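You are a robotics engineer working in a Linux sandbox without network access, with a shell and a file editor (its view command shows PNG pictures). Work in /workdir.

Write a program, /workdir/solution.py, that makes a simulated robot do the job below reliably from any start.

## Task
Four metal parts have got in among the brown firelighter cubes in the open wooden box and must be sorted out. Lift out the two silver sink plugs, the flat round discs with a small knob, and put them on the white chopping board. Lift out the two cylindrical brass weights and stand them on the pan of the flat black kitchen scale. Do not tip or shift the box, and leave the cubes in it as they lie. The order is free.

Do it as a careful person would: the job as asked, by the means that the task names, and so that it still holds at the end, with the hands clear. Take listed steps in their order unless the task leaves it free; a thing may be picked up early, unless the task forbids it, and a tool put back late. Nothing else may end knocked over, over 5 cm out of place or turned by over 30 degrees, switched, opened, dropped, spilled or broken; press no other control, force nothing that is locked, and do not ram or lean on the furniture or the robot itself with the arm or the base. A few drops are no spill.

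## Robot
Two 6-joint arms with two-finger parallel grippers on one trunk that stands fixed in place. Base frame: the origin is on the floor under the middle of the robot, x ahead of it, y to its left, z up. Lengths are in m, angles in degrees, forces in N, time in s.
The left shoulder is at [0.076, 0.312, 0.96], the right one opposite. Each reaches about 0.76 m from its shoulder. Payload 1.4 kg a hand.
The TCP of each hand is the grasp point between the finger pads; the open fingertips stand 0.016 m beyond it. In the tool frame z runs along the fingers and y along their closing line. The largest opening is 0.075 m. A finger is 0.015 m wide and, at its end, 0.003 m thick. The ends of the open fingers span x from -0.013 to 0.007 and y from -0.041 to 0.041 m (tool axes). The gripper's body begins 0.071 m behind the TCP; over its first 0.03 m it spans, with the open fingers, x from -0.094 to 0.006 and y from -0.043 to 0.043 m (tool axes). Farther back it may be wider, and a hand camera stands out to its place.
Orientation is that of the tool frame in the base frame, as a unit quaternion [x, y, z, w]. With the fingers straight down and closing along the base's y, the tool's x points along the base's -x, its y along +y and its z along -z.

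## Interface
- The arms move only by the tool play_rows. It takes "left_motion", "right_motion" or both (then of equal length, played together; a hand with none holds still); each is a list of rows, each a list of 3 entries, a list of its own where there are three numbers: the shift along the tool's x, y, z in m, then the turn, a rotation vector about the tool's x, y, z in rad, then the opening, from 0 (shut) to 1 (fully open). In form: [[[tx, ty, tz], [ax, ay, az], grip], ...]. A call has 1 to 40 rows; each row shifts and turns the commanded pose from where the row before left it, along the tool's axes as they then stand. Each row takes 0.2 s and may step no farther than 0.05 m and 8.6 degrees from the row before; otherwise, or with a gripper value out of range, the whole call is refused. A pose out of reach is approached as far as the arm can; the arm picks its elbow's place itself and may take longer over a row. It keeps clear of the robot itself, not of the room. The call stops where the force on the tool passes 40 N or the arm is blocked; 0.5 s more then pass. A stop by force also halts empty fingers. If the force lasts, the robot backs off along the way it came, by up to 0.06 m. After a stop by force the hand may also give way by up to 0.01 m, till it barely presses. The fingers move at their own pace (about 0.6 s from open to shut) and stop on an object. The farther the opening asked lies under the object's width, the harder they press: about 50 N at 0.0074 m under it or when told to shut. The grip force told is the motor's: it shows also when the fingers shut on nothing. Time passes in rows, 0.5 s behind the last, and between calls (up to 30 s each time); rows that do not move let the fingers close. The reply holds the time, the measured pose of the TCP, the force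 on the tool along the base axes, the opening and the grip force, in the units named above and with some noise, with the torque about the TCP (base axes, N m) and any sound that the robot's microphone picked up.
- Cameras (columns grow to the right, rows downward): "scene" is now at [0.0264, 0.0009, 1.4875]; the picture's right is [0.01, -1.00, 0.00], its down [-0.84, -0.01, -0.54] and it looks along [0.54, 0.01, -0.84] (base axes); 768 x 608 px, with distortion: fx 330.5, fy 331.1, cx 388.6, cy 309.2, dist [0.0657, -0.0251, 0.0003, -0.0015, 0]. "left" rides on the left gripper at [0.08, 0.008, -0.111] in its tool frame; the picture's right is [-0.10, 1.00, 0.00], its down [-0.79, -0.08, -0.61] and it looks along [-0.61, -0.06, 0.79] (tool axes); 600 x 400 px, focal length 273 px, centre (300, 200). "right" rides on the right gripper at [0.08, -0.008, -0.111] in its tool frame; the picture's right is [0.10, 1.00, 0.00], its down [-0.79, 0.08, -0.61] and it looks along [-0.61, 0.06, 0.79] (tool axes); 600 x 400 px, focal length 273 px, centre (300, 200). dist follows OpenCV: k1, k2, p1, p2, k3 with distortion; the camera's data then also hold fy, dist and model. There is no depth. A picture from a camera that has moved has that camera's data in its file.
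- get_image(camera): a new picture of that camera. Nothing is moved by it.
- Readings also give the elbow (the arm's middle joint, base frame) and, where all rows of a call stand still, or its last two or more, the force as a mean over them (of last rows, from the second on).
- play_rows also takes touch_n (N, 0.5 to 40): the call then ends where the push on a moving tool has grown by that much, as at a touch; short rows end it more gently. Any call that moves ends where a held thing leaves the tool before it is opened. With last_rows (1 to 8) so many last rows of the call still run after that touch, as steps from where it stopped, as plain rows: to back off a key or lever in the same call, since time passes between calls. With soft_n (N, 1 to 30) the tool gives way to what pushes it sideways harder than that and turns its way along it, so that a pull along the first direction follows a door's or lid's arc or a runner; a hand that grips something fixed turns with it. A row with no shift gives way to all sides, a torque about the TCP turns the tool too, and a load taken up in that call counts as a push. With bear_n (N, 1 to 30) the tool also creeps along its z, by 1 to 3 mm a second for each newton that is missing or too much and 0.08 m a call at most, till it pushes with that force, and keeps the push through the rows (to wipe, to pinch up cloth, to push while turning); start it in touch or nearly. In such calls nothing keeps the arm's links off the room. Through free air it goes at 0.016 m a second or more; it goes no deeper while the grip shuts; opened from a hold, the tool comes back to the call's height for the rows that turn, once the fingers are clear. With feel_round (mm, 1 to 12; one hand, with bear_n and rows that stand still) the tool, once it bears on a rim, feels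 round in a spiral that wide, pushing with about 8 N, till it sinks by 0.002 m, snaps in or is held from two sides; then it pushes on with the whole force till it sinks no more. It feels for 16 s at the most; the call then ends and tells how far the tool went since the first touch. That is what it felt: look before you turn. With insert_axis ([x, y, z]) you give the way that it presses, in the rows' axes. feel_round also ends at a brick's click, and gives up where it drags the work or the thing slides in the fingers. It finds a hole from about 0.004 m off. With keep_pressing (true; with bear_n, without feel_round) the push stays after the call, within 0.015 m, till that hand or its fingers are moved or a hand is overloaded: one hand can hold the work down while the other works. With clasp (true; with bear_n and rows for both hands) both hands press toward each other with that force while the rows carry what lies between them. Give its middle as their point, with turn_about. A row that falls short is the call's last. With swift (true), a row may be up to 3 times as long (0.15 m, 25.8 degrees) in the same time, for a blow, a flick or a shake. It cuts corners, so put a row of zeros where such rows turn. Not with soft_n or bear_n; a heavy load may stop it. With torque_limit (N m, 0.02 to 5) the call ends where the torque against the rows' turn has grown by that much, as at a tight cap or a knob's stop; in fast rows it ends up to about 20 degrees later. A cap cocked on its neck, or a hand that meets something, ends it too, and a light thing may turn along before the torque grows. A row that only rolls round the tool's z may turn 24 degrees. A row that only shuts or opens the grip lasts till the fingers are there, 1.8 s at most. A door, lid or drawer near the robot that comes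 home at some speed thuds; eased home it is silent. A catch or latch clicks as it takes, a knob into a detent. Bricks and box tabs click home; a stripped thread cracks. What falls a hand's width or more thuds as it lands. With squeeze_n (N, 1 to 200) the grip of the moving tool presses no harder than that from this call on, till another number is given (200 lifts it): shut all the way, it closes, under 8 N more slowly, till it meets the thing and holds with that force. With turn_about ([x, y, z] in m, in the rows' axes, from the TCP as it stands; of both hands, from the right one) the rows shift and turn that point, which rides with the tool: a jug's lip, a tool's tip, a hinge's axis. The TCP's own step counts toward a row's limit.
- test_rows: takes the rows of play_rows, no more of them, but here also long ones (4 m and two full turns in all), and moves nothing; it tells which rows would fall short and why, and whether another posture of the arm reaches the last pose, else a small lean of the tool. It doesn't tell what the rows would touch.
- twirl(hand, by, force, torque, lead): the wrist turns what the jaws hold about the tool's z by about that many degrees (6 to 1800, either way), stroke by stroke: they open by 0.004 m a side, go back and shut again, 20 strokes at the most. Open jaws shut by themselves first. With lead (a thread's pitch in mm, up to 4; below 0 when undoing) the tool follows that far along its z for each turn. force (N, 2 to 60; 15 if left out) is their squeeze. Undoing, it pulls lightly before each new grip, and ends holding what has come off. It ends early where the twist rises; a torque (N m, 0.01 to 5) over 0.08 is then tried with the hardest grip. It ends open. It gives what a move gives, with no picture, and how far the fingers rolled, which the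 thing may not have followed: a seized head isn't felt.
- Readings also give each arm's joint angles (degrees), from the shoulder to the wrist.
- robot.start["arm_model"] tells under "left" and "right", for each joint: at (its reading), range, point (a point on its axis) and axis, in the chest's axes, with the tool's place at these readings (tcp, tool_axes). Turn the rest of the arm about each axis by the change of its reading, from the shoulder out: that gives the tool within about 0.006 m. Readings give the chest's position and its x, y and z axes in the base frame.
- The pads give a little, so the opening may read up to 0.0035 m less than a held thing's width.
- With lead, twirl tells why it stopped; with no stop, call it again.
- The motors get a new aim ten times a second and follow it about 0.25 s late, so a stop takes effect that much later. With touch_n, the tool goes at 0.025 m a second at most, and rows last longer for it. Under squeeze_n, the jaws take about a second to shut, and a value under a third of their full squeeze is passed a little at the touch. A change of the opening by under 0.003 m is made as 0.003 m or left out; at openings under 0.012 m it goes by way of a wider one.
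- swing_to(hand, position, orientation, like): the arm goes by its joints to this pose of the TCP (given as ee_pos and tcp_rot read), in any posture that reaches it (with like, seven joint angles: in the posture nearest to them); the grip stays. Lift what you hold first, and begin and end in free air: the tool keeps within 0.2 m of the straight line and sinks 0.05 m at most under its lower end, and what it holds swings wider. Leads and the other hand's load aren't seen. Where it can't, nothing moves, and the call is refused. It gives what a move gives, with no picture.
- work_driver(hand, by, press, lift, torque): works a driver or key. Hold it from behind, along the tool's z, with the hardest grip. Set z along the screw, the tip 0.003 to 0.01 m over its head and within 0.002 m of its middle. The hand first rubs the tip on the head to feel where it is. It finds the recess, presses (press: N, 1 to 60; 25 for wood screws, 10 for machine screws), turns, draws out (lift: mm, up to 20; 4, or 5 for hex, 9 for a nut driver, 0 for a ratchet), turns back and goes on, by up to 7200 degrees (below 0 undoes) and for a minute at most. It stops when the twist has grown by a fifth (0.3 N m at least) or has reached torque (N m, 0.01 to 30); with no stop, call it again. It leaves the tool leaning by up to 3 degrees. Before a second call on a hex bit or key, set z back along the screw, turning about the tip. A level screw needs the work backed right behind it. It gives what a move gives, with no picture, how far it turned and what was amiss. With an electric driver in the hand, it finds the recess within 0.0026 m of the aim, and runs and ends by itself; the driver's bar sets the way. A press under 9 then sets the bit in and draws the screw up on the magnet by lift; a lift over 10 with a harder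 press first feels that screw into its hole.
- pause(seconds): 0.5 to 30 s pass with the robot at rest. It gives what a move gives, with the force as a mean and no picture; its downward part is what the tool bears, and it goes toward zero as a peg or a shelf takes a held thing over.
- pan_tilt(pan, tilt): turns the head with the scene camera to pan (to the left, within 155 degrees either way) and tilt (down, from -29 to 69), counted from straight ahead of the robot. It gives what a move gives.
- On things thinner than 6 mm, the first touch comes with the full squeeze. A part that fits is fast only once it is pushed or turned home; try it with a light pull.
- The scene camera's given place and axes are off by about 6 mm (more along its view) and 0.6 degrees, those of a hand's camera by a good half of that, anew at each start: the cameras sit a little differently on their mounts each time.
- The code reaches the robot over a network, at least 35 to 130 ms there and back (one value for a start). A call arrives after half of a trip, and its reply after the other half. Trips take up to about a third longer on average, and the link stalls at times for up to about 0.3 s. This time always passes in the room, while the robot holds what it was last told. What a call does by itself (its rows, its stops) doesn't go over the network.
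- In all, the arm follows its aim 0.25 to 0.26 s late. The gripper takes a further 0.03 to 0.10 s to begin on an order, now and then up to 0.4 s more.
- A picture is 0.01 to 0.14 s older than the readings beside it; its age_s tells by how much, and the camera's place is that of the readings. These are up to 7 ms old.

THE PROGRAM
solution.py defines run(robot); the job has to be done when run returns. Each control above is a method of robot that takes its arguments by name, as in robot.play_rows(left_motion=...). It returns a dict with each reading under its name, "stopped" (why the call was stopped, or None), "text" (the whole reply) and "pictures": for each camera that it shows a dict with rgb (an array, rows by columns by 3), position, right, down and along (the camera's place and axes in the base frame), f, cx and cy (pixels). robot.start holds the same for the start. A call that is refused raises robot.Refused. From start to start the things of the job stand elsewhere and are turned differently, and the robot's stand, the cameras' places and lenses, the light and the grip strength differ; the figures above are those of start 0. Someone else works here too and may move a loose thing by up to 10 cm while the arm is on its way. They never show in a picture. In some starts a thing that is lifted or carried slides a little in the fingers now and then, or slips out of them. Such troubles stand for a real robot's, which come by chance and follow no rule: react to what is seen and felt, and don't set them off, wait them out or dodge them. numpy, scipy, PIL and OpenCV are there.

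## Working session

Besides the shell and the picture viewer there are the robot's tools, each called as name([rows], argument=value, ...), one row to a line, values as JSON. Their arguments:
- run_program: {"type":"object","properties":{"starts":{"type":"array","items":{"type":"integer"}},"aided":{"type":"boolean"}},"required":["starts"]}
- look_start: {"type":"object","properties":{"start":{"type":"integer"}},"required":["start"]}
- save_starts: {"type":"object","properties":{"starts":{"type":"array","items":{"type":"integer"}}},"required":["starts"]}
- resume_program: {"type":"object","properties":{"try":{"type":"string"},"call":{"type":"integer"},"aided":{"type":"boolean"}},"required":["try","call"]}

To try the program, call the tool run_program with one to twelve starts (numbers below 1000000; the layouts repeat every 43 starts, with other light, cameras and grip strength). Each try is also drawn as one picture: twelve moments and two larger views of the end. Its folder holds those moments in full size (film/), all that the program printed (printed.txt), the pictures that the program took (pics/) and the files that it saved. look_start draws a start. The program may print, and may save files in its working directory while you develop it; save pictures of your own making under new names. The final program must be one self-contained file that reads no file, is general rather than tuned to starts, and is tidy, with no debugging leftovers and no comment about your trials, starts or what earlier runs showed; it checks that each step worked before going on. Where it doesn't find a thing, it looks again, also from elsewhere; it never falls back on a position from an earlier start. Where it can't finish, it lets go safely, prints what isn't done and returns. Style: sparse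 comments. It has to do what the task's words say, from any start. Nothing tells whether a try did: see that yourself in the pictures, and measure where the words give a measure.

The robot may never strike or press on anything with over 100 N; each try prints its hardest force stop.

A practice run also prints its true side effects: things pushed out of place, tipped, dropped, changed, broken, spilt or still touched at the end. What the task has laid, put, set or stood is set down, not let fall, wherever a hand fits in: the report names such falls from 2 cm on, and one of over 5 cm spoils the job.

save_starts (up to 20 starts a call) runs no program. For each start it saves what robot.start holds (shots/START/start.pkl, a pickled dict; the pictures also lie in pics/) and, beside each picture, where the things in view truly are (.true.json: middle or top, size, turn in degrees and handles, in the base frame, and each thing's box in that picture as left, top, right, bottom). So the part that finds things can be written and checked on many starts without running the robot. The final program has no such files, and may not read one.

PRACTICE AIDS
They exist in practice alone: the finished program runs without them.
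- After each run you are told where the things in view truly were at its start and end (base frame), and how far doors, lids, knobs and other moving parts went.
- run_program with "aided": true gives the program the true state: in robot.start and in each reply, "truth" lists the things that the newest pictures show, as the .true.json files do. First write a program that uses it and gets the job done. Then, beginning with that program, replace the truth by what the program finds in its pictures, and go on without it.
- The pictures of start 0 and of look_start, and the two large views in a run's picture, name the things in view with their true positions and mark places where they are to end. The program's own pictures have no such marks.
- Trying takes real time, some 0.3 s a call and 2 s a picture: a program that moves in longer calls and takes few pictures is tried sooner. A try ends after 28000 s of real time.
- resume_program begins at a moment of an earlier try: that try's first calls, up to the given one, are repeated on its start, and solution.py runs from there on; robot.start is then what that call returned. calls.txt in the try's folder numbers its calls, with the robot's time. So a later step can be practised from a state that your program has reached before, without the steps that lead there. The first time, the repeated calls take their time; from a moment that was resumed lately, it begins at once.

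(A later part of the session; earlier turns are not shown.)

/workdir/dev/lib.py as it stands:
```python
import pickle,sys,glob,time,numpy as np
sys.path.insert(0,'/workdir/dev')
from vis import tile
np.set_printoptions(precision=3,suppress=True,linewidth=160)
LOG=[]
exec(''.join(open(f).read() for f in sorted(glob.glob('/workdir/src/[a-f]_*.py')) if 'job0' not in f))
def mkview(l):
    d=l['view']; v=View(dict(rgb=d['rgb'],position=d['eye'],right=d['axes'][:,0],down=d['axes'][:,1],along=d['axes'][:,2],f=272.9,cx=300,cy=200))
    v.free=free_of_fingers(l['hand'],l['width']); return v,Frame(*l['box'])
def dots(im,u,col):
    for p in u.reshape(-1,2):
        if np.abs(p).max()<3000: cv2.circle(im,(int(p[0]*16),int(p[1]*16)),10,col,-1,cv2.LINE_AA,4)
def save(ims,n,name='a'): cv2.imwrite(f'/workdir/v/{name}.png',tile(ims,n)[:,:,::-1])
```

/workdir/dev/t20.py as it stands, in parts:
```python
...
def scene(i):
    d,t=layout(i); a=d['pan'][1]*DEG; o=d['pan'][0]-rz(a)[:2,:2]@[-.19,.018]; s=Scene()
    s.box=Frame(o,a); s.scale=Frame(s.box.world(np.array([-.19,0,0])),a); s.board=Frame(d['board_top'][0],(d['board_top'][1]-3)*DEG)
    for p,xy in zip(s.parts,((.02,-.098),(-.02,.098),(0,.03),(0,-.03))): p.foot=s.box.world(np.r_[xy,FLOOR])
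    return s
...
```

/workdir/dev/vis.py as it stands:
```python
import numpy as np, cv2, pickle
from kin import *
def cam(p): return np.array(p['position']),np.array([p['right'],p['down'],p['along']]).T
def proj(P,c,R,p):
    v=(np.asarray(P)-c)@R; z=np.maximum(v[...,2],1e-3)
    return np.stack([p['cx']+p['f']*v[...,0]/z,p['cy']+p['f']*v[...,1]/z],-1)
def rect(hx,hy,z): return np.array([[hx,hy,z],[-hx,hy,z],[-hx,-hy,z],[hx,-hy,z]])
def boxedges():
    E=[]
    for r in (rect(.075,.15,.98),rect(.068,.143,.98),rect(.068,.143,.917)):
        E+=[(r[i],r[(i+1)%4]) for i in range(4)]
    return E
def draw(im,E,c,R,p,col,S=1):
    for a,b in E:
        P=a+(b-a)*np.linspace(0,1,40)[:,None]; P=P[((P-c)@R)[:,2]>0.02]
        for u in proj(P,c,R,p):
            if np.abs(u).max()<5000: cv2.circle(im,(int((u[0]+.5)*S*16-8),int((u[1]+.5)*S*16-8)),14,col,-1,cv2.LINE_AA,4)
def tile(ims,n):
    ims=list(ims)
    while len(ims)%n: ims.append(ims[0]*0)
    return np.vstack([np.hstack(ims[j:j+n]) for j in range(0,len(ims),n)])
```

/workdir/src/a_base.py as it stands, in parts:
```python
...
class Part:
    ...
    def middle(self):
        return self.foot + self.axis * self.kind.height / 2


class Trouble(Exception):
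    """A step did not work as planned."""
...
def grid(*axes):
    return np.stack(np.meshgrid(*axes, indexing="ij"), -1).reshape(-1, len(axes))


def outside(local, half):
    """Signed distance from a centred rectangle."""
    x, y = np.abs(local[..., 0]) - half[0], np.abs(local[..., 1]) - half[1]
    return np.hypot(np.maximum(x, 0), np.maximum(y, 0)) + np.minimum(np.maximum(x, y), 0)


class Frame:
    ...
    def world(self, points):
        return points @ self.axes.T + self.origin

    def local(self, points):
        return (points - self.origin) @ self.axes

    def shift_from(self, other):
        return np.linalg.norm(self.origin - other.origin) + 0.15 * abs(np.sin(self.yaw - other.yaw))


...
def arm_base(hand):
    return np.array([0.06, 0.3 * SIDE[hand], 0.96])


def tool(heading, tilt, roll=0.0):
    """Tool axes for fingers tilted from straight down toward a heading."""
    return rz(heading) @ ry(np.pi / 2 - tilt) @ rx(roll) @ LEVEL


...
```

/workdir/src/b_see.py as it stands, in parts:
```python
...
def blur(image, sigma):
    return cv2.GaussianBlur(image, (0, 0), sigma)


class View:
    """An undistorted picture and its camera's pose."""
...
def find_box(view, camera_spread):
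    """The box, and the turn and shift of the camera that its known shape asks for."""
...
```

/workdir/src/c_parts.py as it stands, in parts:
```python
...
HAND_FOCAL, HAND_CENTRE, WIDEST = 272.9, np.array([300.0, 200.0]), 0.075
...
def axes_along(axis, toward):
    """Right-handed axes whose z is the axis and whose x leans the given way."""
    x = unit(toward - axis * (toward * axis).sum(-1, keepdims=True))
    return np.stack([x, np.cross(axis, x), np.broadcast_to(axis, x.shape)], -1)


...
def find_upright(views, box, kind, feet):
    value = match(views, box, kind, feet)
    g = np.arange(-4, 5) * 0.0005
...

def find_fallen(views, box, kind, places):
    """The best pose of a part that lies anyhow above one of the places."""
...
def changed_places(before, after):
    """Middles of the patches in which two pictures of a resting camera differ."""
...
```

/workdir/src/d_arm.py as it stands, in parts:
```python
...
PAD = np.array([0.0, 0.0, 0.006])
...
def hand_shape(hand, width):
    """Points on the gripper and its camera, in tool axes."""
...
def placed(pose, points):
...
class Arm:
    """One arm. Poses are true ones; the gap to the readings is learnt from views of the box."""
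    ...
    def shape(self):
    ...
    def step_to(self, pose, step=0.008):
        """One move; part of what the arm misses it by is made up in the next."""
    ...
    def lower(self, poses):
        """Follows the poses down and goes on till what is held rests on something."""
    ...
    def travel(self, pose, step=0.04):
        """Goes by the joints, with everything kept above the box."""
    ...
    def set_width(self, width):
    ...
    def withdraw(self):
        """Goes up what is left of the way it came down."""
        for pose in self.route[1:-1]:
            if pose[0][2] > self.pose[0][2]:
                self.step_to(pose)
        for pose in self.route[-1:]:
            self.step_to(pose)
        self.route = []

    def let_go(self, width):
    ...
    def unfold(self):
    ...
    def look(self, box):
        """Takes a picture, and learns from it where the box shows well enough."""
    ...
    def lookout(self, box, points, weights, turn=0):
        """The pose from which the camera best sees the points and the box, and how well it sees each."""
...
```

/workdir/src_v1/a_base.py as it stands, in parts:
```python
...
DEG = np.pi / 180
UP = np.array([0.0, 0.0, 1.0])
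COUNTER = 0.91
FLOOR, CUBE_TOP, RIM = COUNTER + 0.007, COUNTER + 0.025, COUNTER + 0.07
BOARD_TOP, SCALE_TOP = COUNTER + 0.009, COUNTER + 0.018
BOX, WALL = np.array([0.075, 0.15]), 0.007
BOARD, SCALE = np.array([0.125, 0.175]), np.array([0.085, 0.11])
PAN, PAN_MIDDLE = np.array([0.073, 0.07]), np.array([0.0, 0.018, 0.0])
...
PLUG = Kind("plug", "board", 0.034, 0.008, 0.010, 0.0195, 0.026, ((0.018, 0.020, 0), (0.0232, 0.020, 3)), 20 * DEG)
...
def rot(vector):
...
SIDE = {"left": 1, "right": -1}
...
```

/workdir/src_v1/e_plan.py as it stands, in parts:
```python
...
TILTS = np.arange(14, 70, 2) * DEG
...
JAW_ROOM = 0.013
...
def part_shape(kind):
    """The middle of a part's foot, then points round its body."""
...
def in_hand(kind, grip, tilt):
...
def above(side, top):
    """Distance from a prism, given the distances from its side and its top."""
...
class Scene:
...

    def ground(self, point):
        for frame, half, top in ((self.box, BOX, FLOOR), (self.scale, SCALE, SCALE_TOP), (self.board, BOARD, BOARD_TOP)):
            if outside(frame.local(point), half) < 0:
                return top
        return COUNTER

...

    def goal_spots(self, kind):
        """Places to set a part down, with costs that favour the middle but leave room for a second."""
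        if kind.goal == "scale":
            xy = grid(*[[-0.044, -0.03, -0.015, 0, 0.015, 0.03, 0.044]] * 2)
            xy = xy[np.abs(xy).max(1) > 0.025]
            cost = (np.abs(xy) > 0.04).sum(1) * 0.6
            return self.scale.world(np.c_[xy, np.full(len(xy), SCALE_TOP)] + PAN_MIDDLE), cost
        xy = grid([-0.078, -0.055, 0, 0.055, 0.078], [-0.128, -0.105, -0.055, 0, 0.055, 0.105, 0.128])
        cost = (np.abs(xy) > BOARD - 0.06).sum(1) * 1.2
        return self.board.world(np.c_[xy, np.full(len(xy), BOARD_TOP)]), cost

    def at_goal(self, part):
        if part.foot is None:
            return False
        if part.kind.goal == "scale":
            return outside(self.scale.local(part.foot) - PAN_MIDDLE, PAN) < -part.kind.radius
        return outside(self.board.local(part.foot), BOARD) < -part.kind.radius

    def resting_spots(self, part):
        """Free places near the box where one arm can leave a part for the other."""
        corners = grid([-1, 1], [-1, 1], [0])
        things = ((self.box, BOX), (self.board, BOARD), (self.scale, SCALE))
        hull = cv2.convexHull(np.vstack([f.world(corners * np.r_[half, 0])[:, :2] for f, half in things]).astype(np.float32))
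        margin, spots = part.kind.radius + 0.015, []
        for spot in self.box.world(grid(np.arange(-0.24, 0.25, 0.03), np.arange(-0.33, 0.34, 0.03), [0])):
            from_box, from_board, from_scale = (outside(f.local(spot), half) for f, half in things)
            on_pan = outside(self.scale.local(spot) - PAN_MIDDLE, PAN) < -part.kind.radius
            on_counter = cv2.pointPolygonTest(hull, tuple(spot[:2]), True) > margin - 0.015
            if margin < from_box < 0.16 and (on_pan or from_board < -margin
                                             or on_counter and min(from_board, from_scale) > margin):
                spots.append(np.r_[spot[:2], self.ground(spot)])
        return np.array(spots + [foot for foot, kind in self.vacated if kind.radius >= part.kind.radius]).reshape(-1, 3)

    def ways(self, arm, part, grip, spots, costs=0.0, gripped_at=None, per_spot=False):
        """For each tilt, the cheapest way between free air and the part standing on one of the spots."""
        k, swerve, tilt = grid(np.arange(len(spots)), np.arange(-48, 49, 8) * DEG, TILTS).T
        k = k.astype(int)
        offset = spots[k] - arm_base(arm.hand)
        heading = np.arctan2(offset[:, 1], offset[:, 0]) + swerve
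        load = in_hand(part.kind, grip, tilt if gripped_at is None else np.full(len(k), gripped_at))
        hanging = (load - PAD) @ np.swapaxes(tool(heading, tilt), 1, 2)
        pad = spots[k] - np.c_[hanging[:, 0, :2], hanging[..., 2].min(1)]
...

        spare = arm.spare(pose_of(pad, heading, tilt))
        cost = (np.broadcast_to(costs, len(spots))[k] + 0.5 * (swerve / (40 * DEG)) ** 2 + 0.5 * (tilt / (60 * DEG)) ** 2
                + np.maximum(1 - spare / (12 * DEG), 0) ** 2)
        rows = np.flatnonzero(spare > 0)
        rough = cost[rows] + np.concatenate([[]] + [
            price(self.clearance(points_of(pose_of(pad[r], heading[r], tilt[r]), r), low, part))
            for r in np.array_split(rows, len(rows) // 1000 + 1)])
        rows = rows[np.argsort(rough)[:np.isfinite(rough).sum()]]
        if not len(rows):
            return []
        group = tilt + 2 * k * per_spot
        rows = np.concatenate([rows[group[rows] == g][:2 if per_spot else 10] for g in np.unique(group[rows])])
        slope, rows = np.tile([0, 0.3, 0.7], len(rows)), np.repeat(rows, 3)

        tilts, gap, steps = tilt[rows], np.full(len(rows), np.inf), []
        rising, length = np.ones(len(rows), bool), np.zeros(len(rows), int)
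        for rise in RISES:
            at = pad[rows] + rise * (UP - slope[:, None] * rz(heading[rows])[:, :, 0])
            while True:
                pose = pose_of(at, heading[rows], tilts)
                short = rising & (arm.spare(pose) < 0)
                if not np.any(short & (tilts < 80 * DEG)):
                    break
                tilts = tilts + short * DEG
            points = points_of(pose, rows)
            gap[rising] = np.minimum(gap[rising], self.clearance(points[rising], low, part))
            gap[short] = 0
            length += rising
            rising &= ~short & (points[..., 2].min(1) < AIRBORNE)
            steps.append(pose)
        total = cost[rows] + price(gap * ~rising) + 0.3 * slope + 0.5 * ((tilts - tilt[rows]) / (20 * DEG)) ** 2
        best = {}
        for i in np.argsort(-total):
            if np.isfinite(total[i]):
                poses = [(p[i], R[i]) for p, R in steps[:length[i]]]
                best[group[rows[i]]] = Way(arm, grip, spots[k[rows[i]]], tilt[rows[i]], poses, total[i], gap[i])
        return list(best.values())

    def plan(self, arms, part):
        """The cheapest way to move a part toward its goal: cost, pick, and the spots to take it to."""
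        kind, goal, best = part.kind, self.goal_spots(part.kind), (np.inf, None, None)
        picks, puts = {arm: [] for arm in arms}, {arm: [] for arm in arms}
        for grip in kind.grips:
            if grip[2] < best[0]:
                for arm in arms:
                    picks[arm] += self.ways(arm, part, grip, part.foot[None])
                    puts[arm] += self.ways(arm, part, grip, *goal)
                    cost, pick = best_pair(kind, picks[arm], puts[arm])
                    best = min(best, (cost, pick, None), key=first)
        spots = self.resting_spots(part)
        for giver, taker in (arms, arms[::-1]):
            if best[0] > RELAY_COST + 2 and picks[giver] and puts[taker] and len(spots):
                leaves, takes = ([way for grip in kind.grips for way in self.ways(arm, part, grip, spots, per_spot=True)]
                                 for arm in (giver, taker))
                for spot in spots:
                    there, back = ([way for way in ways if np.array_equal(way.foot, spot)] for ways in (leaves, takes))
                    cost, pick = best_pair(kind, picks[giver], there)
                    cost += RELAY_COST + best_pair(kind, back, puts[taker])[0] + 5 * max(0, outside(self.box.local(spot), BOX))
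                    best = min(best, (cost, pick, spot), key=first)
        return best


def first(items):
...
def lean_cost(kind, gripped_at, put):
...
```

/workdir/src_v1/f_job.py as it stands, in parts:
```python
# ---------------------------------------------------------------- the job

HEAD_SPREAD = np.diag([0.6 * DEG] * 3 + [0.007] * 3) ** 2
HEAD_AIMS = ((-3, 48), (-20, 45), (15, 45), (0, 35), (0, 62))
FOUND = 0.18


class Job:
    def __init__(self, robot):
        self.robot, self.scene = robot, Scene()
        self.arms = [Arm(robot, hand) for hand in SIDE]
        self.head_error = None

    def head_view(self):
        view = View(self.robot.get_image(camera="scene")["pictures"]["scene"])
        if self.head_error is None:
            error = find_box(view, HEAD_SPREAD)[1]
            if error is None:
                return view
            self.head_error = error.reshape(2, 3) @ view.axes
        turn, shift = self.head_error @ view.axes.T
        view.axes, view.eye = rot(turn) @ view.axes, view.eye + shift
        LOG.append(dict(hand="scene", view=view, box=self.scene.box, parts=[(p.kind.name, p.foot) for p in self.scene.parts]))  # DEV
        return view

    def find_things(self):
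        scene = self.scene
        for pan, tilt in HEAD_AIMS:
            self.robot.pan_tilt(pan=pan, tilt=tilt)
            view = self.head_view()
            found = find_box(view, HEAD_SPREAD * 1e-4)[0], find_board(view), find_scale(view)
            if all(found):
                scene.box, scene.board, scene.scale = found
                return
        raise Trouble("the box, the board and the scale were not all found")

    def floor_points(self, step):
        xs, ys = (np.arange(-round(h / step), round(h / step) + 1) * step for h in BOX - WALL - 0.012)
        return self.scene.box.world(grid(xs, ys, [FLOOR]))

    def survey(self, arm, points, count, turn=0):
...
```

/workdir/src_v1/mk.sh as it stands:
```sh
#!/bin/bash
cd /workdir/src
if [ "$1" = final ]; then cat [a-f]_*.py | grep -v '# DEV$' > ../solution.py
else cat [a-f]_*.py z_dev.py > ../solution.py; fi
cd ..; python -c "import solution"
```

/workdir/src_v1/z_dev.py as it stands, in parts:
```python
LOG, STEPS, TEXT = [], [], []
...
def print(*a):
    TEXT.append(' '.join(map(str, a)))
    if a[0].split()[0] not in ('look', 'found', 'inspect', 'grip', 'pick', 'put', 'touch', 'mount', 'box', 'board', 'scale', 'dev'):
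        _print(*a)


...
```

```bash
cd /workdir; cat > dev/ed.py <<'E'
def sub(p,*pairs):
    p='/workdir/src/'+p
    s=open(p).read()
    for a,b in pairs:
        assert s.count(a)==1,(p,a,s.count(a))
        s=s.replace(a,b)
    open(p,'w').write(s)
def between(p,a,b,new):
    p='/workdir/src/'+p
    s=open(p).read(); i=s.index(a); j=s.index(b,i) if b else len(s)
    open(p,'w').write(s[:i]+new+s[j:])
E
cd dev; python - <<'E'
from ed import *
sub('d_arm.py',('''        for pose in self.route[1:-1]:
            if''','''        for pose in self.route[1:]:
            if'''))
between('e_plan.py','    def ground(self, point):','    def goal_spots','''    def ground(self, points):
        things = ((self.box, BOX), (self.scale, SCALE), (self.board, BOARD))
        return np.select([outside(f.local(points), half) < 0 for f, half in things], [FLOOR, SCALE_TOP, BOARD_TOP], COUNTER)

    def places_round(self, point, reach, step=0.002):
        g = np.arange(-reach, reach + 1e-6, step)
        places = point + grid(g, g, [0])
        places[:, 2] = self.ground(places)
        return places

    def floor_places(self, step):
        xs, ys = (np.arange(-round(h / step), round(h / step) + 1) * step for h in BOX - WALL - 0.012)
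        return self.box.world(grid(xs, ys, [FLOOR]))

    def from_others(self, points, moving):
        """Distance from the other parts."""
        gap = np.full(points.shape[:-1], np.inf)
        for part in self.parts:
            if part is not moving and part.seen:
                offset, kind = points - part.foot, part.kind
                z = offset @ part.axis
                r = np.sqrt(np.maximum((offset * offset).sum(-1) - z * z, 0))
                for radius, top in ((kind.radius, kind.shoulder), (kind.knob, kind.height)):
                    gap = np.minimum(gap, above(r - radius, np.maximum(z - top, -z)))
        return gap

    def clearance(self, points, low, moving):
        """Gaps to the surroundings; points marked low may come near what the part stands on."""
        z, from_box = points[..., 2], outside(self.box.local(points), BOX - WALL / 2)
        gap = np.minimum(above(np.abs(from_box) - WALL / 2, z - RIM), self.from_others(points, moving))
        points, z = points[..., ~low, :], z[..., ~low]
        gap[..., ~low] = np.min([gap[..., ~low], z - COUNTER, above(from_box[..., ~low], z - CUBE_TOP),
                                 above(outside(self.scale.local(points), SCALE), z - SCALE_TOP - 0.002),
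                                 above(outside(self.board.local(points), BOARD), z - BOARD_TOP)], 0)
        return gap

''')
between('e_plan.py','    def at_goal','    def resting_spots','''    def done(self, part):
        if not (part.seen and part.laid and part.upright):
            return False
        if part.kind.goal == "scale":
            return outside(self.scale.local(part.foot) - PAN_MIDDLE, PAN) < -part.kind.radius
        return outside(self.board.local(part.foot), BOARD) < -part.kind.radius

''')
between('e_plan.py','    def ways(self','        rows = rows[np.argsort(rough)','''    def picks(self, arm, part, grip):
        body = part.foot + part_shape(part.kind) @ axes_along(part.axis, np.array([0.6, 0.8, 0.01])).T
        snug = max(0, 0.009 - self.clearance(body, np.ones(len(body), bool), part).min())
        return self.ways(arm, part, grip, part.foot[None], axis=part.axis, snug=snug)

    def ways(self, arm, part, grip, spots, costs=0.0, gripped_at=None, per_spot=False, axis=UP, snug=0.0):
        """For each tilt, the cheapest way between free air and the part with its foot on one of the spots."""
        k, swerve, tilt = grid(np.arange(len(spots)), np.arange(-48, 49, 8) * DEG, TILTS).T
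        k = k.astype(int)
        offset = spots[k] - arm_base(arm.hand)
        heading = np.arctan2(offset[:, 1], offset[:, 0]) + swerve
        x, y, z = (axis @ tool(heading, tilt)).T
        roll = np.arctan(y / (x + 1e-9))
        held_at = np.arctan2(-x / np.cos(roll), -z) if gripped_at is None else np.full(len(k), gripped_at)
        load = in_hand(part.kind, grip, held_at)
        hanging = (load - PAD) @ np.swapaxes(tool(heading, tilt, roll), 1, 2)
        pad = spots[k] - hanging[:, 0]
        if gripped_at is not None:
            pad[:, 2] = spots[k, 2] - hanging[..., 2].min(1)
        hand = hand_shape(arm.hand, grip[1] + JAW_ROOM)
        low = np.r_[(hand[:, 2] > -0.022), np.ones(load.shape[1], bool)]
        allowed = np.r_[np.zeros(len(hand)), np.full(load.shape[1], snug)]

        def pose_of(rows, pad, tilt):
            R = tool(heading[rows], tilt, roll[rows])
            return pad - R @ PAD, R

        def points_of(rows, pose):
            return np.concatenate([placed(pose, hand), placed(pose, load[rows])], 1)

        def gap_of(points):
            return (self.clearance(points, low, part) + allowed).min(-1)

        def price(gap):
            return np.where(gap > 0.0015, (np.maximum(0.011 - gap, 0) / 0.003) ** 2, np.inf)

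        pose = pose_of(slice(None), pad, tilt)
        spare, tips = arm.spare(pose), placed(pose, hand[hand[:, 2] > 0.013])
        cost = (np.broadcast_to(costs, len(spots))[k] + 0.5 * (swerve / (40 * DEG)) ** 2 + 0.5 * (tilt / (60 * DEG)) ** 2
                + np.maximum(1 - spare / (12 * DEG), 0) ** 2 + (roll / (60 * DEG)) ** 2)
        rows = np.flatnonzero((spare > 0) & (tips[..., 2].min(1) > self.ground(pad)))
        rough = cost[rows] + np.concatenate([price(gap_of(points_of(r, pose_of(r, pad[r], tilt[r]))))
                                             for r in np.array_split(rows, len(rows) // 1000 + 1)])
''')
sub('e_plan.py',("pose = pose_of(at, heading[rows], tilts)","pose = pose_of(rows, at, tilts)"),
("points = points_of(pose, rows)","points = points_of(rows, pose)"),
("self.clearance(points[rising], low, part))","gap_of(points[rising]))"),
("spots[k[rows[i]]], tilt[rows[i]], poses","spots[k[rows[i]]], (held_at if gripped_at is None else tilt)[rows[i]], poses"),
("picks[arm] += self.ways(arm, part, grip, part.foot[None])","picks[arm] += self.picks(arm, part, grip)"),
("spots.append(np.r_[spot[:2], self.ground(spot)])","spots.append(np.r_[spot[:2], self.ground(spot)])"))
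open('/workdir/src/f_job.py','w').write('''# ---------------------------------------------------------------- the job

HEAD_SPREAD = np.diag([0.6 * DEG] * 3 + [0.007] * 3) ** 2
HEAD_AIMS = ((-3, 48), (-20, 45), (15, 45), (0, 35), (0, 62))
FOUND, PLAIN = 0.095, 0.14
MOST_FAILURES, MOST_ROUNDS = 6, 30


class Job:
    def __init__(self, robot):
        self.robot, self.scene = robot, Scene()
        self.arms = [Arm(robot, hand) for hand in SIDE]
        self.head_error = self.overview = None
        self.clues, self.turns = [], 0

    def head_view(self):
        view = View(self.robot.get_image(camera="scene")["pictures"]["scene"])
        if self.head_error is None:
            error = find_box(view, HEAD_SPREAD)[1]
            if error is None:
                return view
            self.head_error = error.reshape(2, 3) @ view.axes
        turn, shift = self.head_error @ view.axes.T
        view.axes, view.eye = rot(turn) @ view.axes, view.eye + shift
        LOG.append(dict(hand="scene", view=view, box=self.scene.box, parts=[(p.kind.name, p.foot) for p in self.scene.parts]))  # DEV
        return view

    def find_things(self):
        scene = self.scene
        for pan, tilt in HEAD_AIMS:
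            self.robot.pan_tilt(pan=pan, tilt=tilt)
            self.overview = self.head_view()
            found = [find(self.overview) for _, _, find, _ in THINGS]
            if all(found):
                scene.box, scene.board, scene.scale = found
                return
        raise Trouble("the box, the board and the scale were not all found")

    def follow_things(self, view):
        """Keeps up with a box, board or scale that has been moved; tells whether one was."""
        moved = False
        for name, half, find, slack in THINGS:
            old, new = getattr(self.scene, name), find(view)
            if new and new.score > 0.8 * old.score and new.shift_from(old) > slack:
                print(f"The {name} has moved.")
                for part in self.scene.parts:
                    if part.seen and outside(old.local(part.foot), half) < 0:
                        part.foot, part.seen = part.foot + nearest_copy(new, old, name).world(old.local(part.foot)) - part.foot, False
                setattr(self.scene, name, new)
                moved = True
        return moved

    def survey(self, arm, points, count):
        """Views of the points from different sides; those that the box vouches for come first."""
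        views, weights = [], np.ones(len(points))
        self.park(other_than=arm)
        arm.set_width(WIDEST)
        for _ in range(count + 2):
            self.turns += 1
            pose, sight = arm.lookout(self.scene.box, points, weights, self.turns)
            arm.travel(pose)
            views.append(arm.look(self.scene.box))
            weights *= 1 - 0.8 * sight
            if sum(view.fitted for view in views) == count:
                break
        return [view for view in views if view.fitted] or views[:count]

    def park(self, other_than=None):
        for arm in self.arms:
            if arm is not other_than:
                arm.park()

    def nearest_arm(self, point):
        return min(self.arms, key=lambda arm: np.linalg.norm(point - arm_base(arm.hand)))

    def identify(self, part, views, places, any_pose):
        scene, kind = self.scene, part.kind
        feet = places[scene.from_others(places + 0.004 * UP, part) > kind.radius - 0.005]
        places = places[scene.from_others(places + 0.012 * UP, part) > 0.008]
        value, foot, axis = find_upright(views, scene.box, kind, feet) if len(feet) else (0, None, None)
        print("found", kind.name, len(views), round(value, 2), foot is not None and (scene.box.local(foot) * 1000).round(1))  # DEV
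        if any_pose and len(places) and (value < PLAIN or kind is PLUG and part.failures):
            fallen = find_fallen(views, scene.box, kind, places)
            print("found fallen", round(fallen[0], 2), (scene.box.local(fallen[1]) * 1000).round(1), fallen[2].round(2))  # DEV
            if fallen[0] > max(value + 0.03, PLAIN) and fallen[2][2] < np.cos(8 * DEG):
                value, foot, axis = fallen
        if value > (FOUND if any_pose else PLAIN):
            part.foot, part.axis, part.seen = foot, axis, True

    def inspect(self, part, arm):
        """Looks for a part where it was last known to be."""
        points = part.middle + 0.5 * (part.kind.radius + 0.01) * grid([-1, 1], [-1, 1], [-1, 1])
        places, views, part.seen = self.scene.places_round(part.middle, 0.02), [], False
        if part.upright:
            views = self.survey(arm, points, 1)
            self.identify(part, views, places, False)
        if not part.seen:
            self.identify(part, views + self.survey(arm, points, 2), places, True)

    def search(self):
        """Looks for the missing parts where something has changed, and all over the box."""
        scene, corners = self.scene, grid([-0.02, 0.02], [-0.02, 0.02], [-0.01, 0.01])
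        for clue in self.clues[:4] + [None]:
            missing = [part for part in scene.parts if not part.seen]
            if not missing:
                break
            if clue is None:
                points, places = scene.floor_places(0.04), scene.floor_places(0.002)
                points = np.vstack([points, points + 0.025 * UP])
                views = [view for arm in self.arms for view in self.survey(arm, points, 3)]
            else:
                places, views = scene.places_round(clue, 0.04), self.survey(self.nearest_arm(clue), clue + corners, 3)
            for part in missing:
                self.identify(part, views, places, True)

    def take_stock(self):
        """Brings what is known up to date."""
        scene = self.scene
        self.park()
        before, self.overview = self.overview, self.head_view()
        self.follow_things(self.overview)
        changes = changed_places(before, self.overview)
        changes = changes[outside(scene.box.local(changes), BOX) < 0.45]
        print("dev changes", (scene.box.local(changes)[:, :2] * 1000).round().tolist())  # DEV
        for part in scene.parts:
            if part.foot is not None:
                if not part.seen or np.any(np.linalg.norm(changes - part.middle, axis=1) < part.kind.radius + 0.012):
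                    self.inspect(part, self.nearest_arm(part.foot))
        self.clues = [clue for clue in list(changes) + self.clues
                      if outside(scene.box.local(clue), BOX) > 0 and scene.from_others(clue, None) > 0.02]
        self.search()
        for part in scene.parts:
            if not part.seen:
                part.foot, part.failures = None, part.failures + 1
        if all(part.seen for part in scene.parts):
            self.clues = []

    def pick(self, part, planned):
        scene, arm, kind, before = self.scene, planned.arm, part.kind, part.middle
        self.inspect(part, arm)
        if not part.seen or np.linalg.norm(part.middle - before) > 0.012:
            raise Trouble("it is no longer where it was")
        ways = scene.picks(arm, part, planned.grip)
        if not ways:
            raise Trouble("there is no room for the hand")
        way = min(ways, key=lambda w: w.cost + abs(w.tilt - planned.tilt) / (4 * DEG))
        print("pick", kind.name, arm.hand, way.grip, round(way.tilt / DEG), round(way.gap * 1000, 1), len(way.poses), ((part.middle - before) * 1000).round(1))  # DEV
        arm.set_width(way.grip[1] + JAW_ROOM)
        arm.travel(way.poses[-1])
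        arm.route = way.poses
        arm.step_to(way.poses[-1])
        arm.step_to(way.poses[-1])
        arm.look(scene.box)
        for pose in way.poses[::-1]:
            miss = arm.step_to(pose)
            if arm.push > 0.025:
                raise Trouble("the hand is blocked")
        for _ in range(6):
            if np.abs(miss).max() < 0.0012:
                break
            miss = arm.step_to(way.poses[0])
        arm.set_width(0)
        print("grip", (miss * 1000).round(1), arm.width, ((arm.pose[0] - way.poses[0][0]) * 1000).round(1))  # DEV
        if abs(arm.width - way.grip[1] + 0.001) > 0.003:
            arm.let_go(max(way.grip[1], arm.width) + JAW_ROOM)
            raise Trouble("it is not in the fingers")
        arm.load, part.laid = in_hand(kind, way.grip, way.tilt), False
        if part.upright and part.foot[2] == FLOOR:
            scene.vacated.append((part.foot, kind))
        return way

    def put(self, part, picked, spots, costs=0.0):
        scene, arm, kind = self.scene, picked.arm, part.kind
        ways = scene.ways(arm, part, picked.grip, spots, costs, picked.tilt)
        if not ways:
            raise Trouble("there is no room to set it down")
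        way = min(ways, key=lambda w: w.cost + lean_cost(kind, picked.tilt, w))
        print("put", arm.hand, round(way.tilt / DEG), round(way.gap * 1000, 1), len(way.poses), way.foot.round(3))  # DEV
        arm.travel(way.poses[-1], 0.03)
        arm.step_to(way.poses[-1])
        if self.follow_things(self.head_view()):
            raise Trouble("something has been moved")
        arm.route, part.foot, part.axis = way.poses, way.foot, UP
        arm.lower(way.poses[::-1])
        print("touch", ((arm.pose[0] - way.poses[0][0]) * 1000).round(1), round(arm.push * 1000, 1))  # DEV
        part.laid = True

    def move(self, part, planned, spot):
        """Takes a part to its goal or the given spot; failing that, back to where it was."""
        arm, picked = planned.arm, self.pick(part, planned)
        back = np.r_[part.middle[:2], self.scene.ground(part.middle)]
        for target in (spot, spot, back):
            try:
                arm.withdraw()
                self.put(part, picked, *(self.scene.goal_spots(part.kind) if target is None else [target[None]]))
                break
            except Trouble as trouble:
                if not arm.holding:
                    self.clues.insert(0, arm.pose[0] * [1, 1, 0] + (COUNTER + 0.02) * UP)
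                    raise
                print(f"The {part.kind.name} is still in the hand: {trouble}.")
                part.failures += 1
        arm.let_go(picked.grip[1] + JAW_ROOM)

    def next_move(self):
        """Does the easiest thing that is left; False when there is none."""
        scene = self.scene
        waiting = [part for part in scene.parts if not scene.done(part) and part.failures < MOST_FAILURES]
        plans = [(*scene.plan(self.arms, part), part) for part in waiting if part.seen]
        _, way, spot, part = min(plans, key=lambda plan: plan[0] + plan[3].failures, default=[None] * 4)
        if way is None:
            return not all(part.seen for part in waiting)
        try:
            self.move(part, way, spot)
        except Trouble as trouble:
            print(f"The {part.kind.name} has to be tried again: {trouble}.")
            part.failures += 1
        way.arm.load, part.seen = None, False
        return True

    def sort(self):
        for arm in self.arms:
            arm.unfold()
        self.find_things()
        for _ in range(MOST_ROUNDS):
            try:
                self.take_stock()
                if not self.next_move():
                    break
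            except Trouble as trouble:
                print(f"Looking round was cut short: {trouble}.")
        self.park()


def run(robot):
    job = Job(robot)
    try:
        job.sort()
    except Trouble as trouble:
        print(f"Stopped: {trouble}.")
    for part in job.scene.parts:
        if not job.scene.done(part):
            print(f"Not done: a {part.kind.name} is not on the {part.kind.goal}.")
''')
sub('f_job.py',("part.foot, part.seen = part.foot + nearest_copy(new, old, name).world(old.local(part.foot)) - part.foot, False","part.foot, part.seen = part.foot + new.origin - old.origin, False"),
('''FOUND, PLAIN =''','''THINGS = (("box", BOX, lambda view: find_box(view, HEAD_SPREAD * 1e-4)[0], 0.004),
          ("board", BOARD, find_board, 0.012), ("scale", SCALE, find_scale, 0.008))
FOUND, PLAIN ='''))
sub('z_dev.py',("'scale', 'dev'","'scale', 'dev'"))
E
sed -i 's/p.foot=s.box.world(np.r_\[xy,FLOOR\])/p.foot=s.box.world(np.r_[xy,FLOOR]); p.axis=UP; p.seen=True/' t20.py
python t21.py 0 6 22; ../src/mk.sh
```

```text
 0 |p2 l1.2(42/48 11/17) |p1 l6.4(24/24 12/11)[-2 10] r3.1(44/44 8/35) |H l0.6(40/40 12/20) |L l0.6(40/42 11/13) 15.6
 6 |p2 r1.8(48/46 10/30) |p1 l5.9(24/32 11/10)[-2 10] r1.8(48/46 10/35) |H lK3.2(48/52 10/12) |L lK5.6(54/56 11/11) 21.6
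22 |p2 l4.4(42/42 11/17)[-3 21] r0.2(24/24 27/43) |p1 --- |H l7.9(38/38 13/17)[ 0 21] rK4.0(54/60 12/13) |L lK15.8(44/44 9/17)[-3 21] rK9.1(58/66 12/9) 59.4
```

run_program(starts=[1,4,8,10])

```text
start 1: the program ran to its end; ended at 406 s after 287 calls; force stops 0; side effects: none; picture: runs/022_start1/film.png
truly, at the start (base frame, m): plug middle [0.381, 0.228, 0.93], turned 90.0 degrees; chopping board top [0.49, -0.215, 0.919], turned -79.0 degrees; plug middle [0.421, 0.032, 0.93], turned 90.0 degrees; two hundred gram weight middle [0.401, 0.1, 0.94], turned 90.0 degrees; kitchen scale pan top [0.591, 0.112, 0.928], turned -180.0 degrees; hundred gram weight middle [0.401, 0.16, 0.935], turned 90.0 degrees; firelighter cube middle [0.446, 0.23, 0.926], turned 90.0 degrees; kindling box middle [0.401, 0.13, 0.945], turned -180.0 degrees; firelighter cube middle [0.446, 0.16, 0.926], turned 90.0 degrees; firelighter cube middle [0.356, 0.1, 0.926], turned 90.0 degrees; kitchen scale tare button middle [0.536, 0.216, 0.929], slid to -0.0 (shut 0.0, open 0.002); kitchen scale middle [0.591, 0.13, 0.919], turned -180.0 degrees; chopping board middle [0.49, -0.215, 0.914], turned -82.0 degrees
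truly, at the end (base frame, m): plug middle [0.481, -0.161, 0.932], turned 39.0 degrees; chopping board top [0.49, -0.215, 0.919], turned -79.0 degrees; plug middle [0.377, -0.173, 0.932], turned 61.0 degrees; two hundred gram weight middle [0.564, 0.138, 0.951], turned 102.0 degrees; kitchen scale pan top [0.591, 0.112, 0.928], turned -180.0 degrees; hundred gram weight middle [0.56, 0.078, 0.946], turned 105.0 degrees; firelighter cube middle [0.446, 0.23, 0.926], turned 90.0 degrees; chopping board middle [0.49, -0.215, 0.914], turned -82.0 degrees; firelighter cube middle [0.446, 0.16, 0.926], turned 90.0 degrees; kindling box middle [0.401, 0.13, 0.945], turned 180.0 degrees; kitchen scale tare button middle [0.536, 0.216, 0.929], slid to -0.0 (shut 0.0, open 0.002); firelighter cube middle [0.356, 0.1, 0.926], turned 90.0 degrees
truly, parts that move: kitchen scale tare button slides from 0 (shut) to 2 (open) mm: -0 at the start, -0 to -0 on the way, -0 at the end; island chest top drawer slides from 0 (shut) to 440 (open) mm: 0 at the start, 0 to 0 on the way, 0 at the end

start 4: the program ran to its end; ended at 471 s after 363 calls; force stops 0; side effects: none; picture: runs/022_start4/film.png
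truly, at the start (base frame, m): plug middle [0.47, 0.224, 0.93], turned 90.0 degrees; chopping board top [0.72, -0.266, 0.919], turned 28.0 degrees; plug middle [0.51, 0.028, 0.93], turned 90.0 degrees; two hundred gram weight middle [0.49, 0.096, 0.94], turned 90.0 degrees; kitchen scale pan top [0.68, 0.108, 0.928], turned 180.0 degrees; hundred gram weight middle [0.49, 0.156, 0.935], turned 90.0 degrees; firelighter cube middle [0.535, 0.226, 0.926], turned 90.0 degrees; kindling box middle [0.49, 0.126, 0.945], turned -180.0 degrees; firelighter cube middle [0.535, 0.156, 0.926], turned 90.0 degrees; kitchen scale tare button middle [0.625, 0.212, 0.929], slid to -0.0 (shut 0.0, open 0.002); kitchen scale middle [0.68, 0.126, 0.919], turned 180.0 degrees
truly, at the end (base frame, m): plug middle [0.672, -0.286, 0.932], turned 65.0 degrees; chopping board top [0.72, -0.266, 0.919], turned 28.0 degrees; plug middle [0.63, -0.189, 0.932], turned 114.0 degrees; two hundred gram weight middle [0.65, 0.073, 0.951], turned 71.0 degrees; kitchen scale pan top [0.68, 0.108, 0.928], turned -180.0 degrees; hundred gram weight middle [0.648, 0.135, 0.946], turned 77.0 degrees; firelighter cube middle [0.535, 0.226, 0.926], turned 90.0 degrees; kindling box middle [0.49, 0.126, 0.945], turned -180.0 degrees; firelighter cube middle [0.535, 0.156, 0.926], turned 90.0 degrees; firelighter cube middle [0.445, 0.096, 0.926], turned 90.0 degrees; kitchen scale tare button middle [0.625, 0.212, 0.929], slid to -0.0 (shut 0.0, open 0.002)
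truly, parts that move: kitchen scale tare button slides from 0 (shut) to 2 (open) mm: -0 at the start, -0 to -0 on the way, -0 at the end; island chest top drawer slides from 0 (shut) to 440 (open) mm: 0 at the start, 0 to 0 on the way, 0 at the end

start 8: the program ran to its end; ended at 530 s after 395 calls; force stops 0; side effects: none; picture: runs/022_start8/film.png
truly, at the start (base frame, m): plug middle [0.47, 0.248, 0.93], turned 90.0 degrees; chopping board top [0.708, -0.216, 0.919], turned -74.0 degrees; plug middle [0.51, 0.052, 0.93], turned 90.0 degrees; two hundred gram weight middle [0.49, 0.12, 0.94], turned 90.0 degrees; kitchen scale pan top [0.68, 0.132, 0.928], turned 180.0 degrees; hundred gram weight middle [0.49, 0.18, 0.935], turned 90.0 degrees; firelighter cube middle [0.445, 0.12, 0.926], turned 90.0 degrees; kindling box middle [0.49, 0.15, 0.945], turned -180.0 degrees; firelighter cube middle [0.535, 0.25, 0.926], turned 90.0 degrees; firelighter cube middle [0.535, 0.18, 0.926], turned 90.0 degrees; kitchen scale tare button middle [0.625, 0.236, 0.929], slid to -0.0 (shut 0.0, open 0.002); kitchen scale middle [0.68, 0.15, 0.919], turned 180.0 degrees
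truly, at the end (base frame, m): plug middle [0.695, -0.155, 0.932], turned 69.0 degrees; chopping board top [0.708, -0.216, 0.919], turned -74.0 degrees; plug middle [0.608, -0.237, 0.932], turned 108.0 degrees; two hundred gram weight middle [0.652, 0.16, 0.951], turned 86.0 degrees; kitchen scale pan top [0.68, 0.132, 0.928], turned 180.0 degrees; hundred gram weight middle [0.444, 0.18, 0.935], turned 93.0 degrees; firelighter cube middle [0.535, 0.25, 0.926], turned 90.0 degrees; kindling box middle [0.49, 0.15, 0.945], turned -180.0 degrees; firelighter cube middle [0.445, 0.12, 0.926], turned 90.0 degrees; firelighter cube middle [0.535, 0.18, 0.926], turned 90.0 degrees; kitchen scale tare button middle [0.625, 0.236, 0.929], slid to -0.0 (shut 0.0, open 0.002)
truly, parts that move: kitchen scale tare button slides from 0 (shut) to 2 (open) mm: -0 at the start, -0 to -0 on the way, -0 at the end; island chest top drawer slides from 0 (shut) to 440 (open) mm: 0 at the start, 0 to 0 on the way, 0 at the end
The small weight has to be tried again: it is not in the fingers.
The plug has to be tried again: the left arm stopped: stopped in row 1 (left hand): the held thing left the tool; the commanded pose is now the measured one.
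Not done: a small weight is not on the scale.

start 10: the program ran to its end; ended at 65 s after 23 calls; force stops 0; side effects: none; picture: runs/022_start10/film.png
truly, at the start (base frame, m): plug middle [0.47, 0.271, 0.93], turned 90.0 degrees; chopping board top [0.648, -0.147, 0.919], turned -85.0 degrees; plug middle [0.51, 0.075, 0.93], turned 90.0 degrees; two hundred gram weight middle [0.49, 0.143, 0.94], turned 90.0 degrees; kitchen scale pan top [0.68, 0.155, 0.928], turned 180.0 degrees; hundred gram weight middle [0.49, 0.203, 0.935], turned 90.0 degrees; firelighter cube middle [0.535, 0.273, 0.926], turned 90.0 degrees; chopping board middle [0.648, -0.147, 0.914], turned -88.0 degrees; firelighter cube middle [0.445, 0.143, 0.926], turned 90.0 degrees; kindling box middle [0.49, 0.173, 0.945], turned -180.0 degrees; firelighter cube middle [0.535, 0.203, 0.926], turned 90.0 degrees; kitchen scale tare button middle [0.625, 0.259, 0.929], slid to -0.0 (shut 0.0, open 0.002)
truly, at the end (base frame, m): plug middle [0.47, 0.271, 0.93], turned 90.0 degrees; chopping board top [0.648, -0.147, 0.919], turned -85.0 degrees; plug middle [0.51, 0.075, 0.93], turned 90.0 degrees; two hundred gram weight middle [0.49, 0.143, 0.94], turned 90.0 degrees; kitchen scale pan top [0.68, 0.155, 0.928], turned 180.0 degrees; hundred gram weight middle [0.49, 0.203, 0.935], turned 90.0 degrees; firelighter cube middle [0.535, 0.273, 0.926], turned 90.0 degrees; kindling box middle [0.49, 0.173, 0.945], turned -180.0 degrees; firelighter cube middle [0.445, 0.143, 0.926], turned 90.0 degrees; firelighter cube middle [0.535, 0.203, 0.926], turned 90.0 degrees; kitchen scale tare button middle [0.625, 0.259, 0.929], slid to -0.0 (shut 0.0, open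 0.002)
truly, parts that move: kitchen scale tare button slides from 0 (shut) to 2 (open) mm: -0 at the start, -0 to -0 on the way, -0 at the end; island chest top drawer slides from 0 (shut) to 440 (open) mm: 0 at the start, 0 to 0 on the way, 0 at the end
Not done: a plug is not on the board.
Not done: a plug is not on the board.
Not done: a large weight is not on the scale.
Not done: a small weight is not on the scale.
```

```bash
cd /workdir/runs; cat 022_start10/log.txt | cut -c1-170; echo; grep -v '^look\|^mount\|^box\|^board\|^scale' 022_start8/log.txt | cut -c1-170
```

```text
box 1.56 1.0
box 1.57 1.0
board 1.9
scale 2.56
box 1.57 1.0
board 1.9
scale 2.59
dev changes [[465.0, -370.0], [130.0, 106.0]]
mount right [ 4.4  0.3 -4.8] 0.83
look right 4 0.94 252 2.1 [ 2.   4.9 -0. ] [-9.3 -7.1 -9.9]
mount right [ 4.4  0.1 -5.3] 0.79
look right 1 0.94 272 0.9 [-0.2  0.1  0. ] [-0.1 -0.5 -0.7]
mount right [ 4.4  0.1 -5.3] 0.79
look right 1 0.93 226 0.9 [-0.   0.1  0.1] [-0.8  0.1 -0.6]
found plug 3 0.05 [ 464.4 -345.5  910. ]
found fallen 0.15 [ 427.2 -387.6  936.6] [ 0.61  0.24 -0.75]
found plug 3 0.05 [ 464.4 -345.5  910. ]
found fallen 0.14 [ 436.7 -390.   936.5] [ 0.54  0.37 -0.76]
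found large weight 3 0.07 [ 472.8 -365.1  910. ]
found fallen 0.16 [ 442.3 -403.   925.3] [1.   0.01 0.  ]
found small weight 3 0.08 [ 481.3 -363.1  910. ]
found fallen 0.16 [ 492.9 -359.3  922.1] [1.   0.08 0.01]
mount left [-1.   2.7  1.3] 0.59
look left 4 0.98 178 2.3 [1.  3.3 3.5] [-7.7 -1.9 -8.3]
mount left [-0.5  2.7 -0.2] 0.64
look left 1 0.95 127 1.4 [-0.3  0.3 -0. ] [ 0.3 -3.2 -0.7]
mount left [-0.5  2.7 -0.2] 0.58
look left 1 0.95 168 1.1 [-0.  -0.  -0.2] [ 0.6 -1.  -0.9]
found plug 3 0.08 [151.6 135.7 910. ]
found fallen 0.14 [132.7 152.  937.3] [ 0.59 -0.3  -0.75]
Not done: a plug is not on the board.
Not done: a plug is not on the board.
Not done: a large weight is not on the scale.
Not done: a small weight is not on the scale.

dev changes [[414.0, -114.0], [5.0, -86.0]]
found plug 3 0.01 [ 410.9 -102.1  910. ]
found fallen 0.09 [ 439.7 -153.9  930.2] [ 0.09 -0.01  1.  ]
found plug 3 0.01 [ 410.9 -102.1  910. ]
found fallen 0.09 [ 439.7 -153.9  930.2] [ 0.09 -0.01  1.  ]
found large weight 3 -0.03 [ 454.8 -155.8  910. ]
found fallen 0.11 [ 442.6 -132.9  948.8] [ 0.5  -0.8  -0.32]
found small weight 3 -0.02 [372.3 -98.9 910. ]
found fallen 0.13 [ 426.6 -132.2  947.5] [ 0.6  -0.78 -0.18]
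found plug 6 0.27 [ 20. -98. 917.]
found plug 6 0.25 [-20.  98. 917.]
found large weight 6 0.28 [ -0.  -29.5 917. ]
found small weight 6 0.2 [ -0.  30. 917.]
found small weight 1 0.2 [5.00e-01 2.85e+01 9.17e+02]
pick small weight left (0.0145, 0.024, 0) 42 13.1 11 [ 0.5 -1.5  0. ]
grip [ 0.3 -1.1  0.3] 0.0 [ 0.3 -0.4 -0.3]
The small weight has to be tried again: it is not in the fingers.
dev changes [[505.0, -135.0], [-3.0, 25.0], [4.0, -15.0], [5.0, -86.0], [-38.0, 475.0], [-366.0, -454.0], [-365.0, -475.0], [-369.0, 179.0], [-385.0, 130.0], [-384.0, 182
found plug 1 0.29 [ 19.  -97.5 917. ]
found large weight 1 0.2 [  1.  -30.5 917. ]
found small weight 1 0.05 [ -2.1  46.  917. ]
found small weight 3 0.03 [-11.6  48.4 917. ]
found fallen 0.06 [ -1.8  58.4 930.3] [-0.98 -0.2   0.02]
found small weight 3 -0.01 [ 531.1 -156.5  910. ]
found fallen 0.14 [ 528.8 -129.3  928. ] [ 0.81 -0.58 -0.03]
found large weight 1 0.2 [ 5.00e-01 -3.00e+01  9.17e+02]
pick large weight left (0.016, 0.031, 0) 40 11.6 11 [-0.5  0.5  0. ]
grip [ 0.7  0.  -2.4] 0.03 [ 0.3 -0.3 -2.4]
put left 42 21.4 10 [0.648 0.159 0.928]
touch [ 1.8 -0.1  0.9] 8.7
dev changes [[173.0, 13.0], [185.0, 86.0], [-2.0, -32.0], [-50.0, 475.0]]
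found large weight 1 0.13 [161.5   7.6 928. ]
found large weight 3 0.13 [161.5   8.1 928. ]
found fallen 0.13 [162.1   6.9 927.6] [0.   0.01 1.  ]
found plug 1 0.23 [ 19. -97. 917.]
pick plug right (0.018, 0.02, 0) 40 11.5 11 [0.  0.5 0. ]
grip [0.4 0.4 1.1] 0.0195 [-0.6 -1.2  1. ]
put right 40 36.5 10 [ 0.599 -0.239  0.919]
touch [ 1.4 -0.4 -2.2] 18.7
dev changes [[504.0, -134.0], [100.0, -381.0], [10.0, -107.0], [-35.0, 473.0], [-387.0, 129.0]]
found plug 1 0.22 [ 114.8 -387.1  919. ]
found plug 1 0.23 [-21.5  96.5 917. ]
pick plug left (0.018, 0.02, 0) 26 10.0 11 [-1.5 -1.5  0. ]
grip [ 0.1 -0.1  0.7] 0.0195 [0.1 0.8 0.5]
The plug has to be tried again: the left arm stopped: stopped in row 1 (left hand): the held thing left the tool; the commanded pose is now the measured one.
dev changes [[504.0, -134.0], [-35.0, 473.0], [-13.0, 83.0], [-23.0, 128.0], [-373.0, 183.0]]
found plug 1 0.24 [-19.5  94.5 917. ]
found plug 1 0.22 [-23.  95. 917.]
pick plug left (0.018, 0.02, 0) 20 11.4 11 [-3.5  0.5  0. ]
grip [-1.   0.2 -0.3] 0.0189 [-0.6 -0.3  0.2]
put left 22 11.4 11 [0.507 0.051 0.917]
touch [ 0.3 -0.2  0.1] 12.0
dev changes [[505.0, -135.0], [415.0, -113.0], [14.0, -109.0], [-9.0, 90.0], [-58.0, 471.0], [-381.0, 180.0]]
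found plug 1 0.24 [  23. -100.  917.]
found plug 1 0.25 [  23.5 -101.   917. ]
pick plug right (0.018, 0.02, 0) 40 8.6 11 [ 0.5 -1.   0. ]
grip [-0.5  0.2  0.9] 0.0198 [-0.4 -0.3  1.2]
put right 46 27.7 11 [ 0.689 -0.162  0.919]
touch [2.3 0.8 9.2] 19.0
dev changes [[182.0, -302.0], [204.0, 28.0], [14.0, -109.0], [38.0, 15.0], [-23.0, 479.0]]
found plug 1 0.19 [ 201.3 -305.9  919. ]
Not done: a small weight is not on the scale.
```

```bash
cd /workdir/dev; cat > t26.py <<'E'
from lib import *
ims=[]
for a in sys.argv[1:]:
    r,i,j=a.split(':')
    L=pickle.load(open(f'/workdir/runs/{r}/log.pkl','rb'))['looks']
    S=[l for l in L if l['hand']=='scene']; a,b=S[int(i)],S[int(j)]
    A,B=(np.log(blur(l['view']['rgb'].astype(np.float32),1.0)+20) for l in (a,b))
    d=np.abs(A-B).max(2)
    ims.append(np.vstack([b['view']['rgb'][150:,60:700],np.dstack([np.clip(d*600,0,255).astype(np.uint8)]*3)[150:,60:700]]))
save(ims,2,'a')
E
python t26.py 022_start10:0:1 022_start8:1:2
```

```text
(no output)
```

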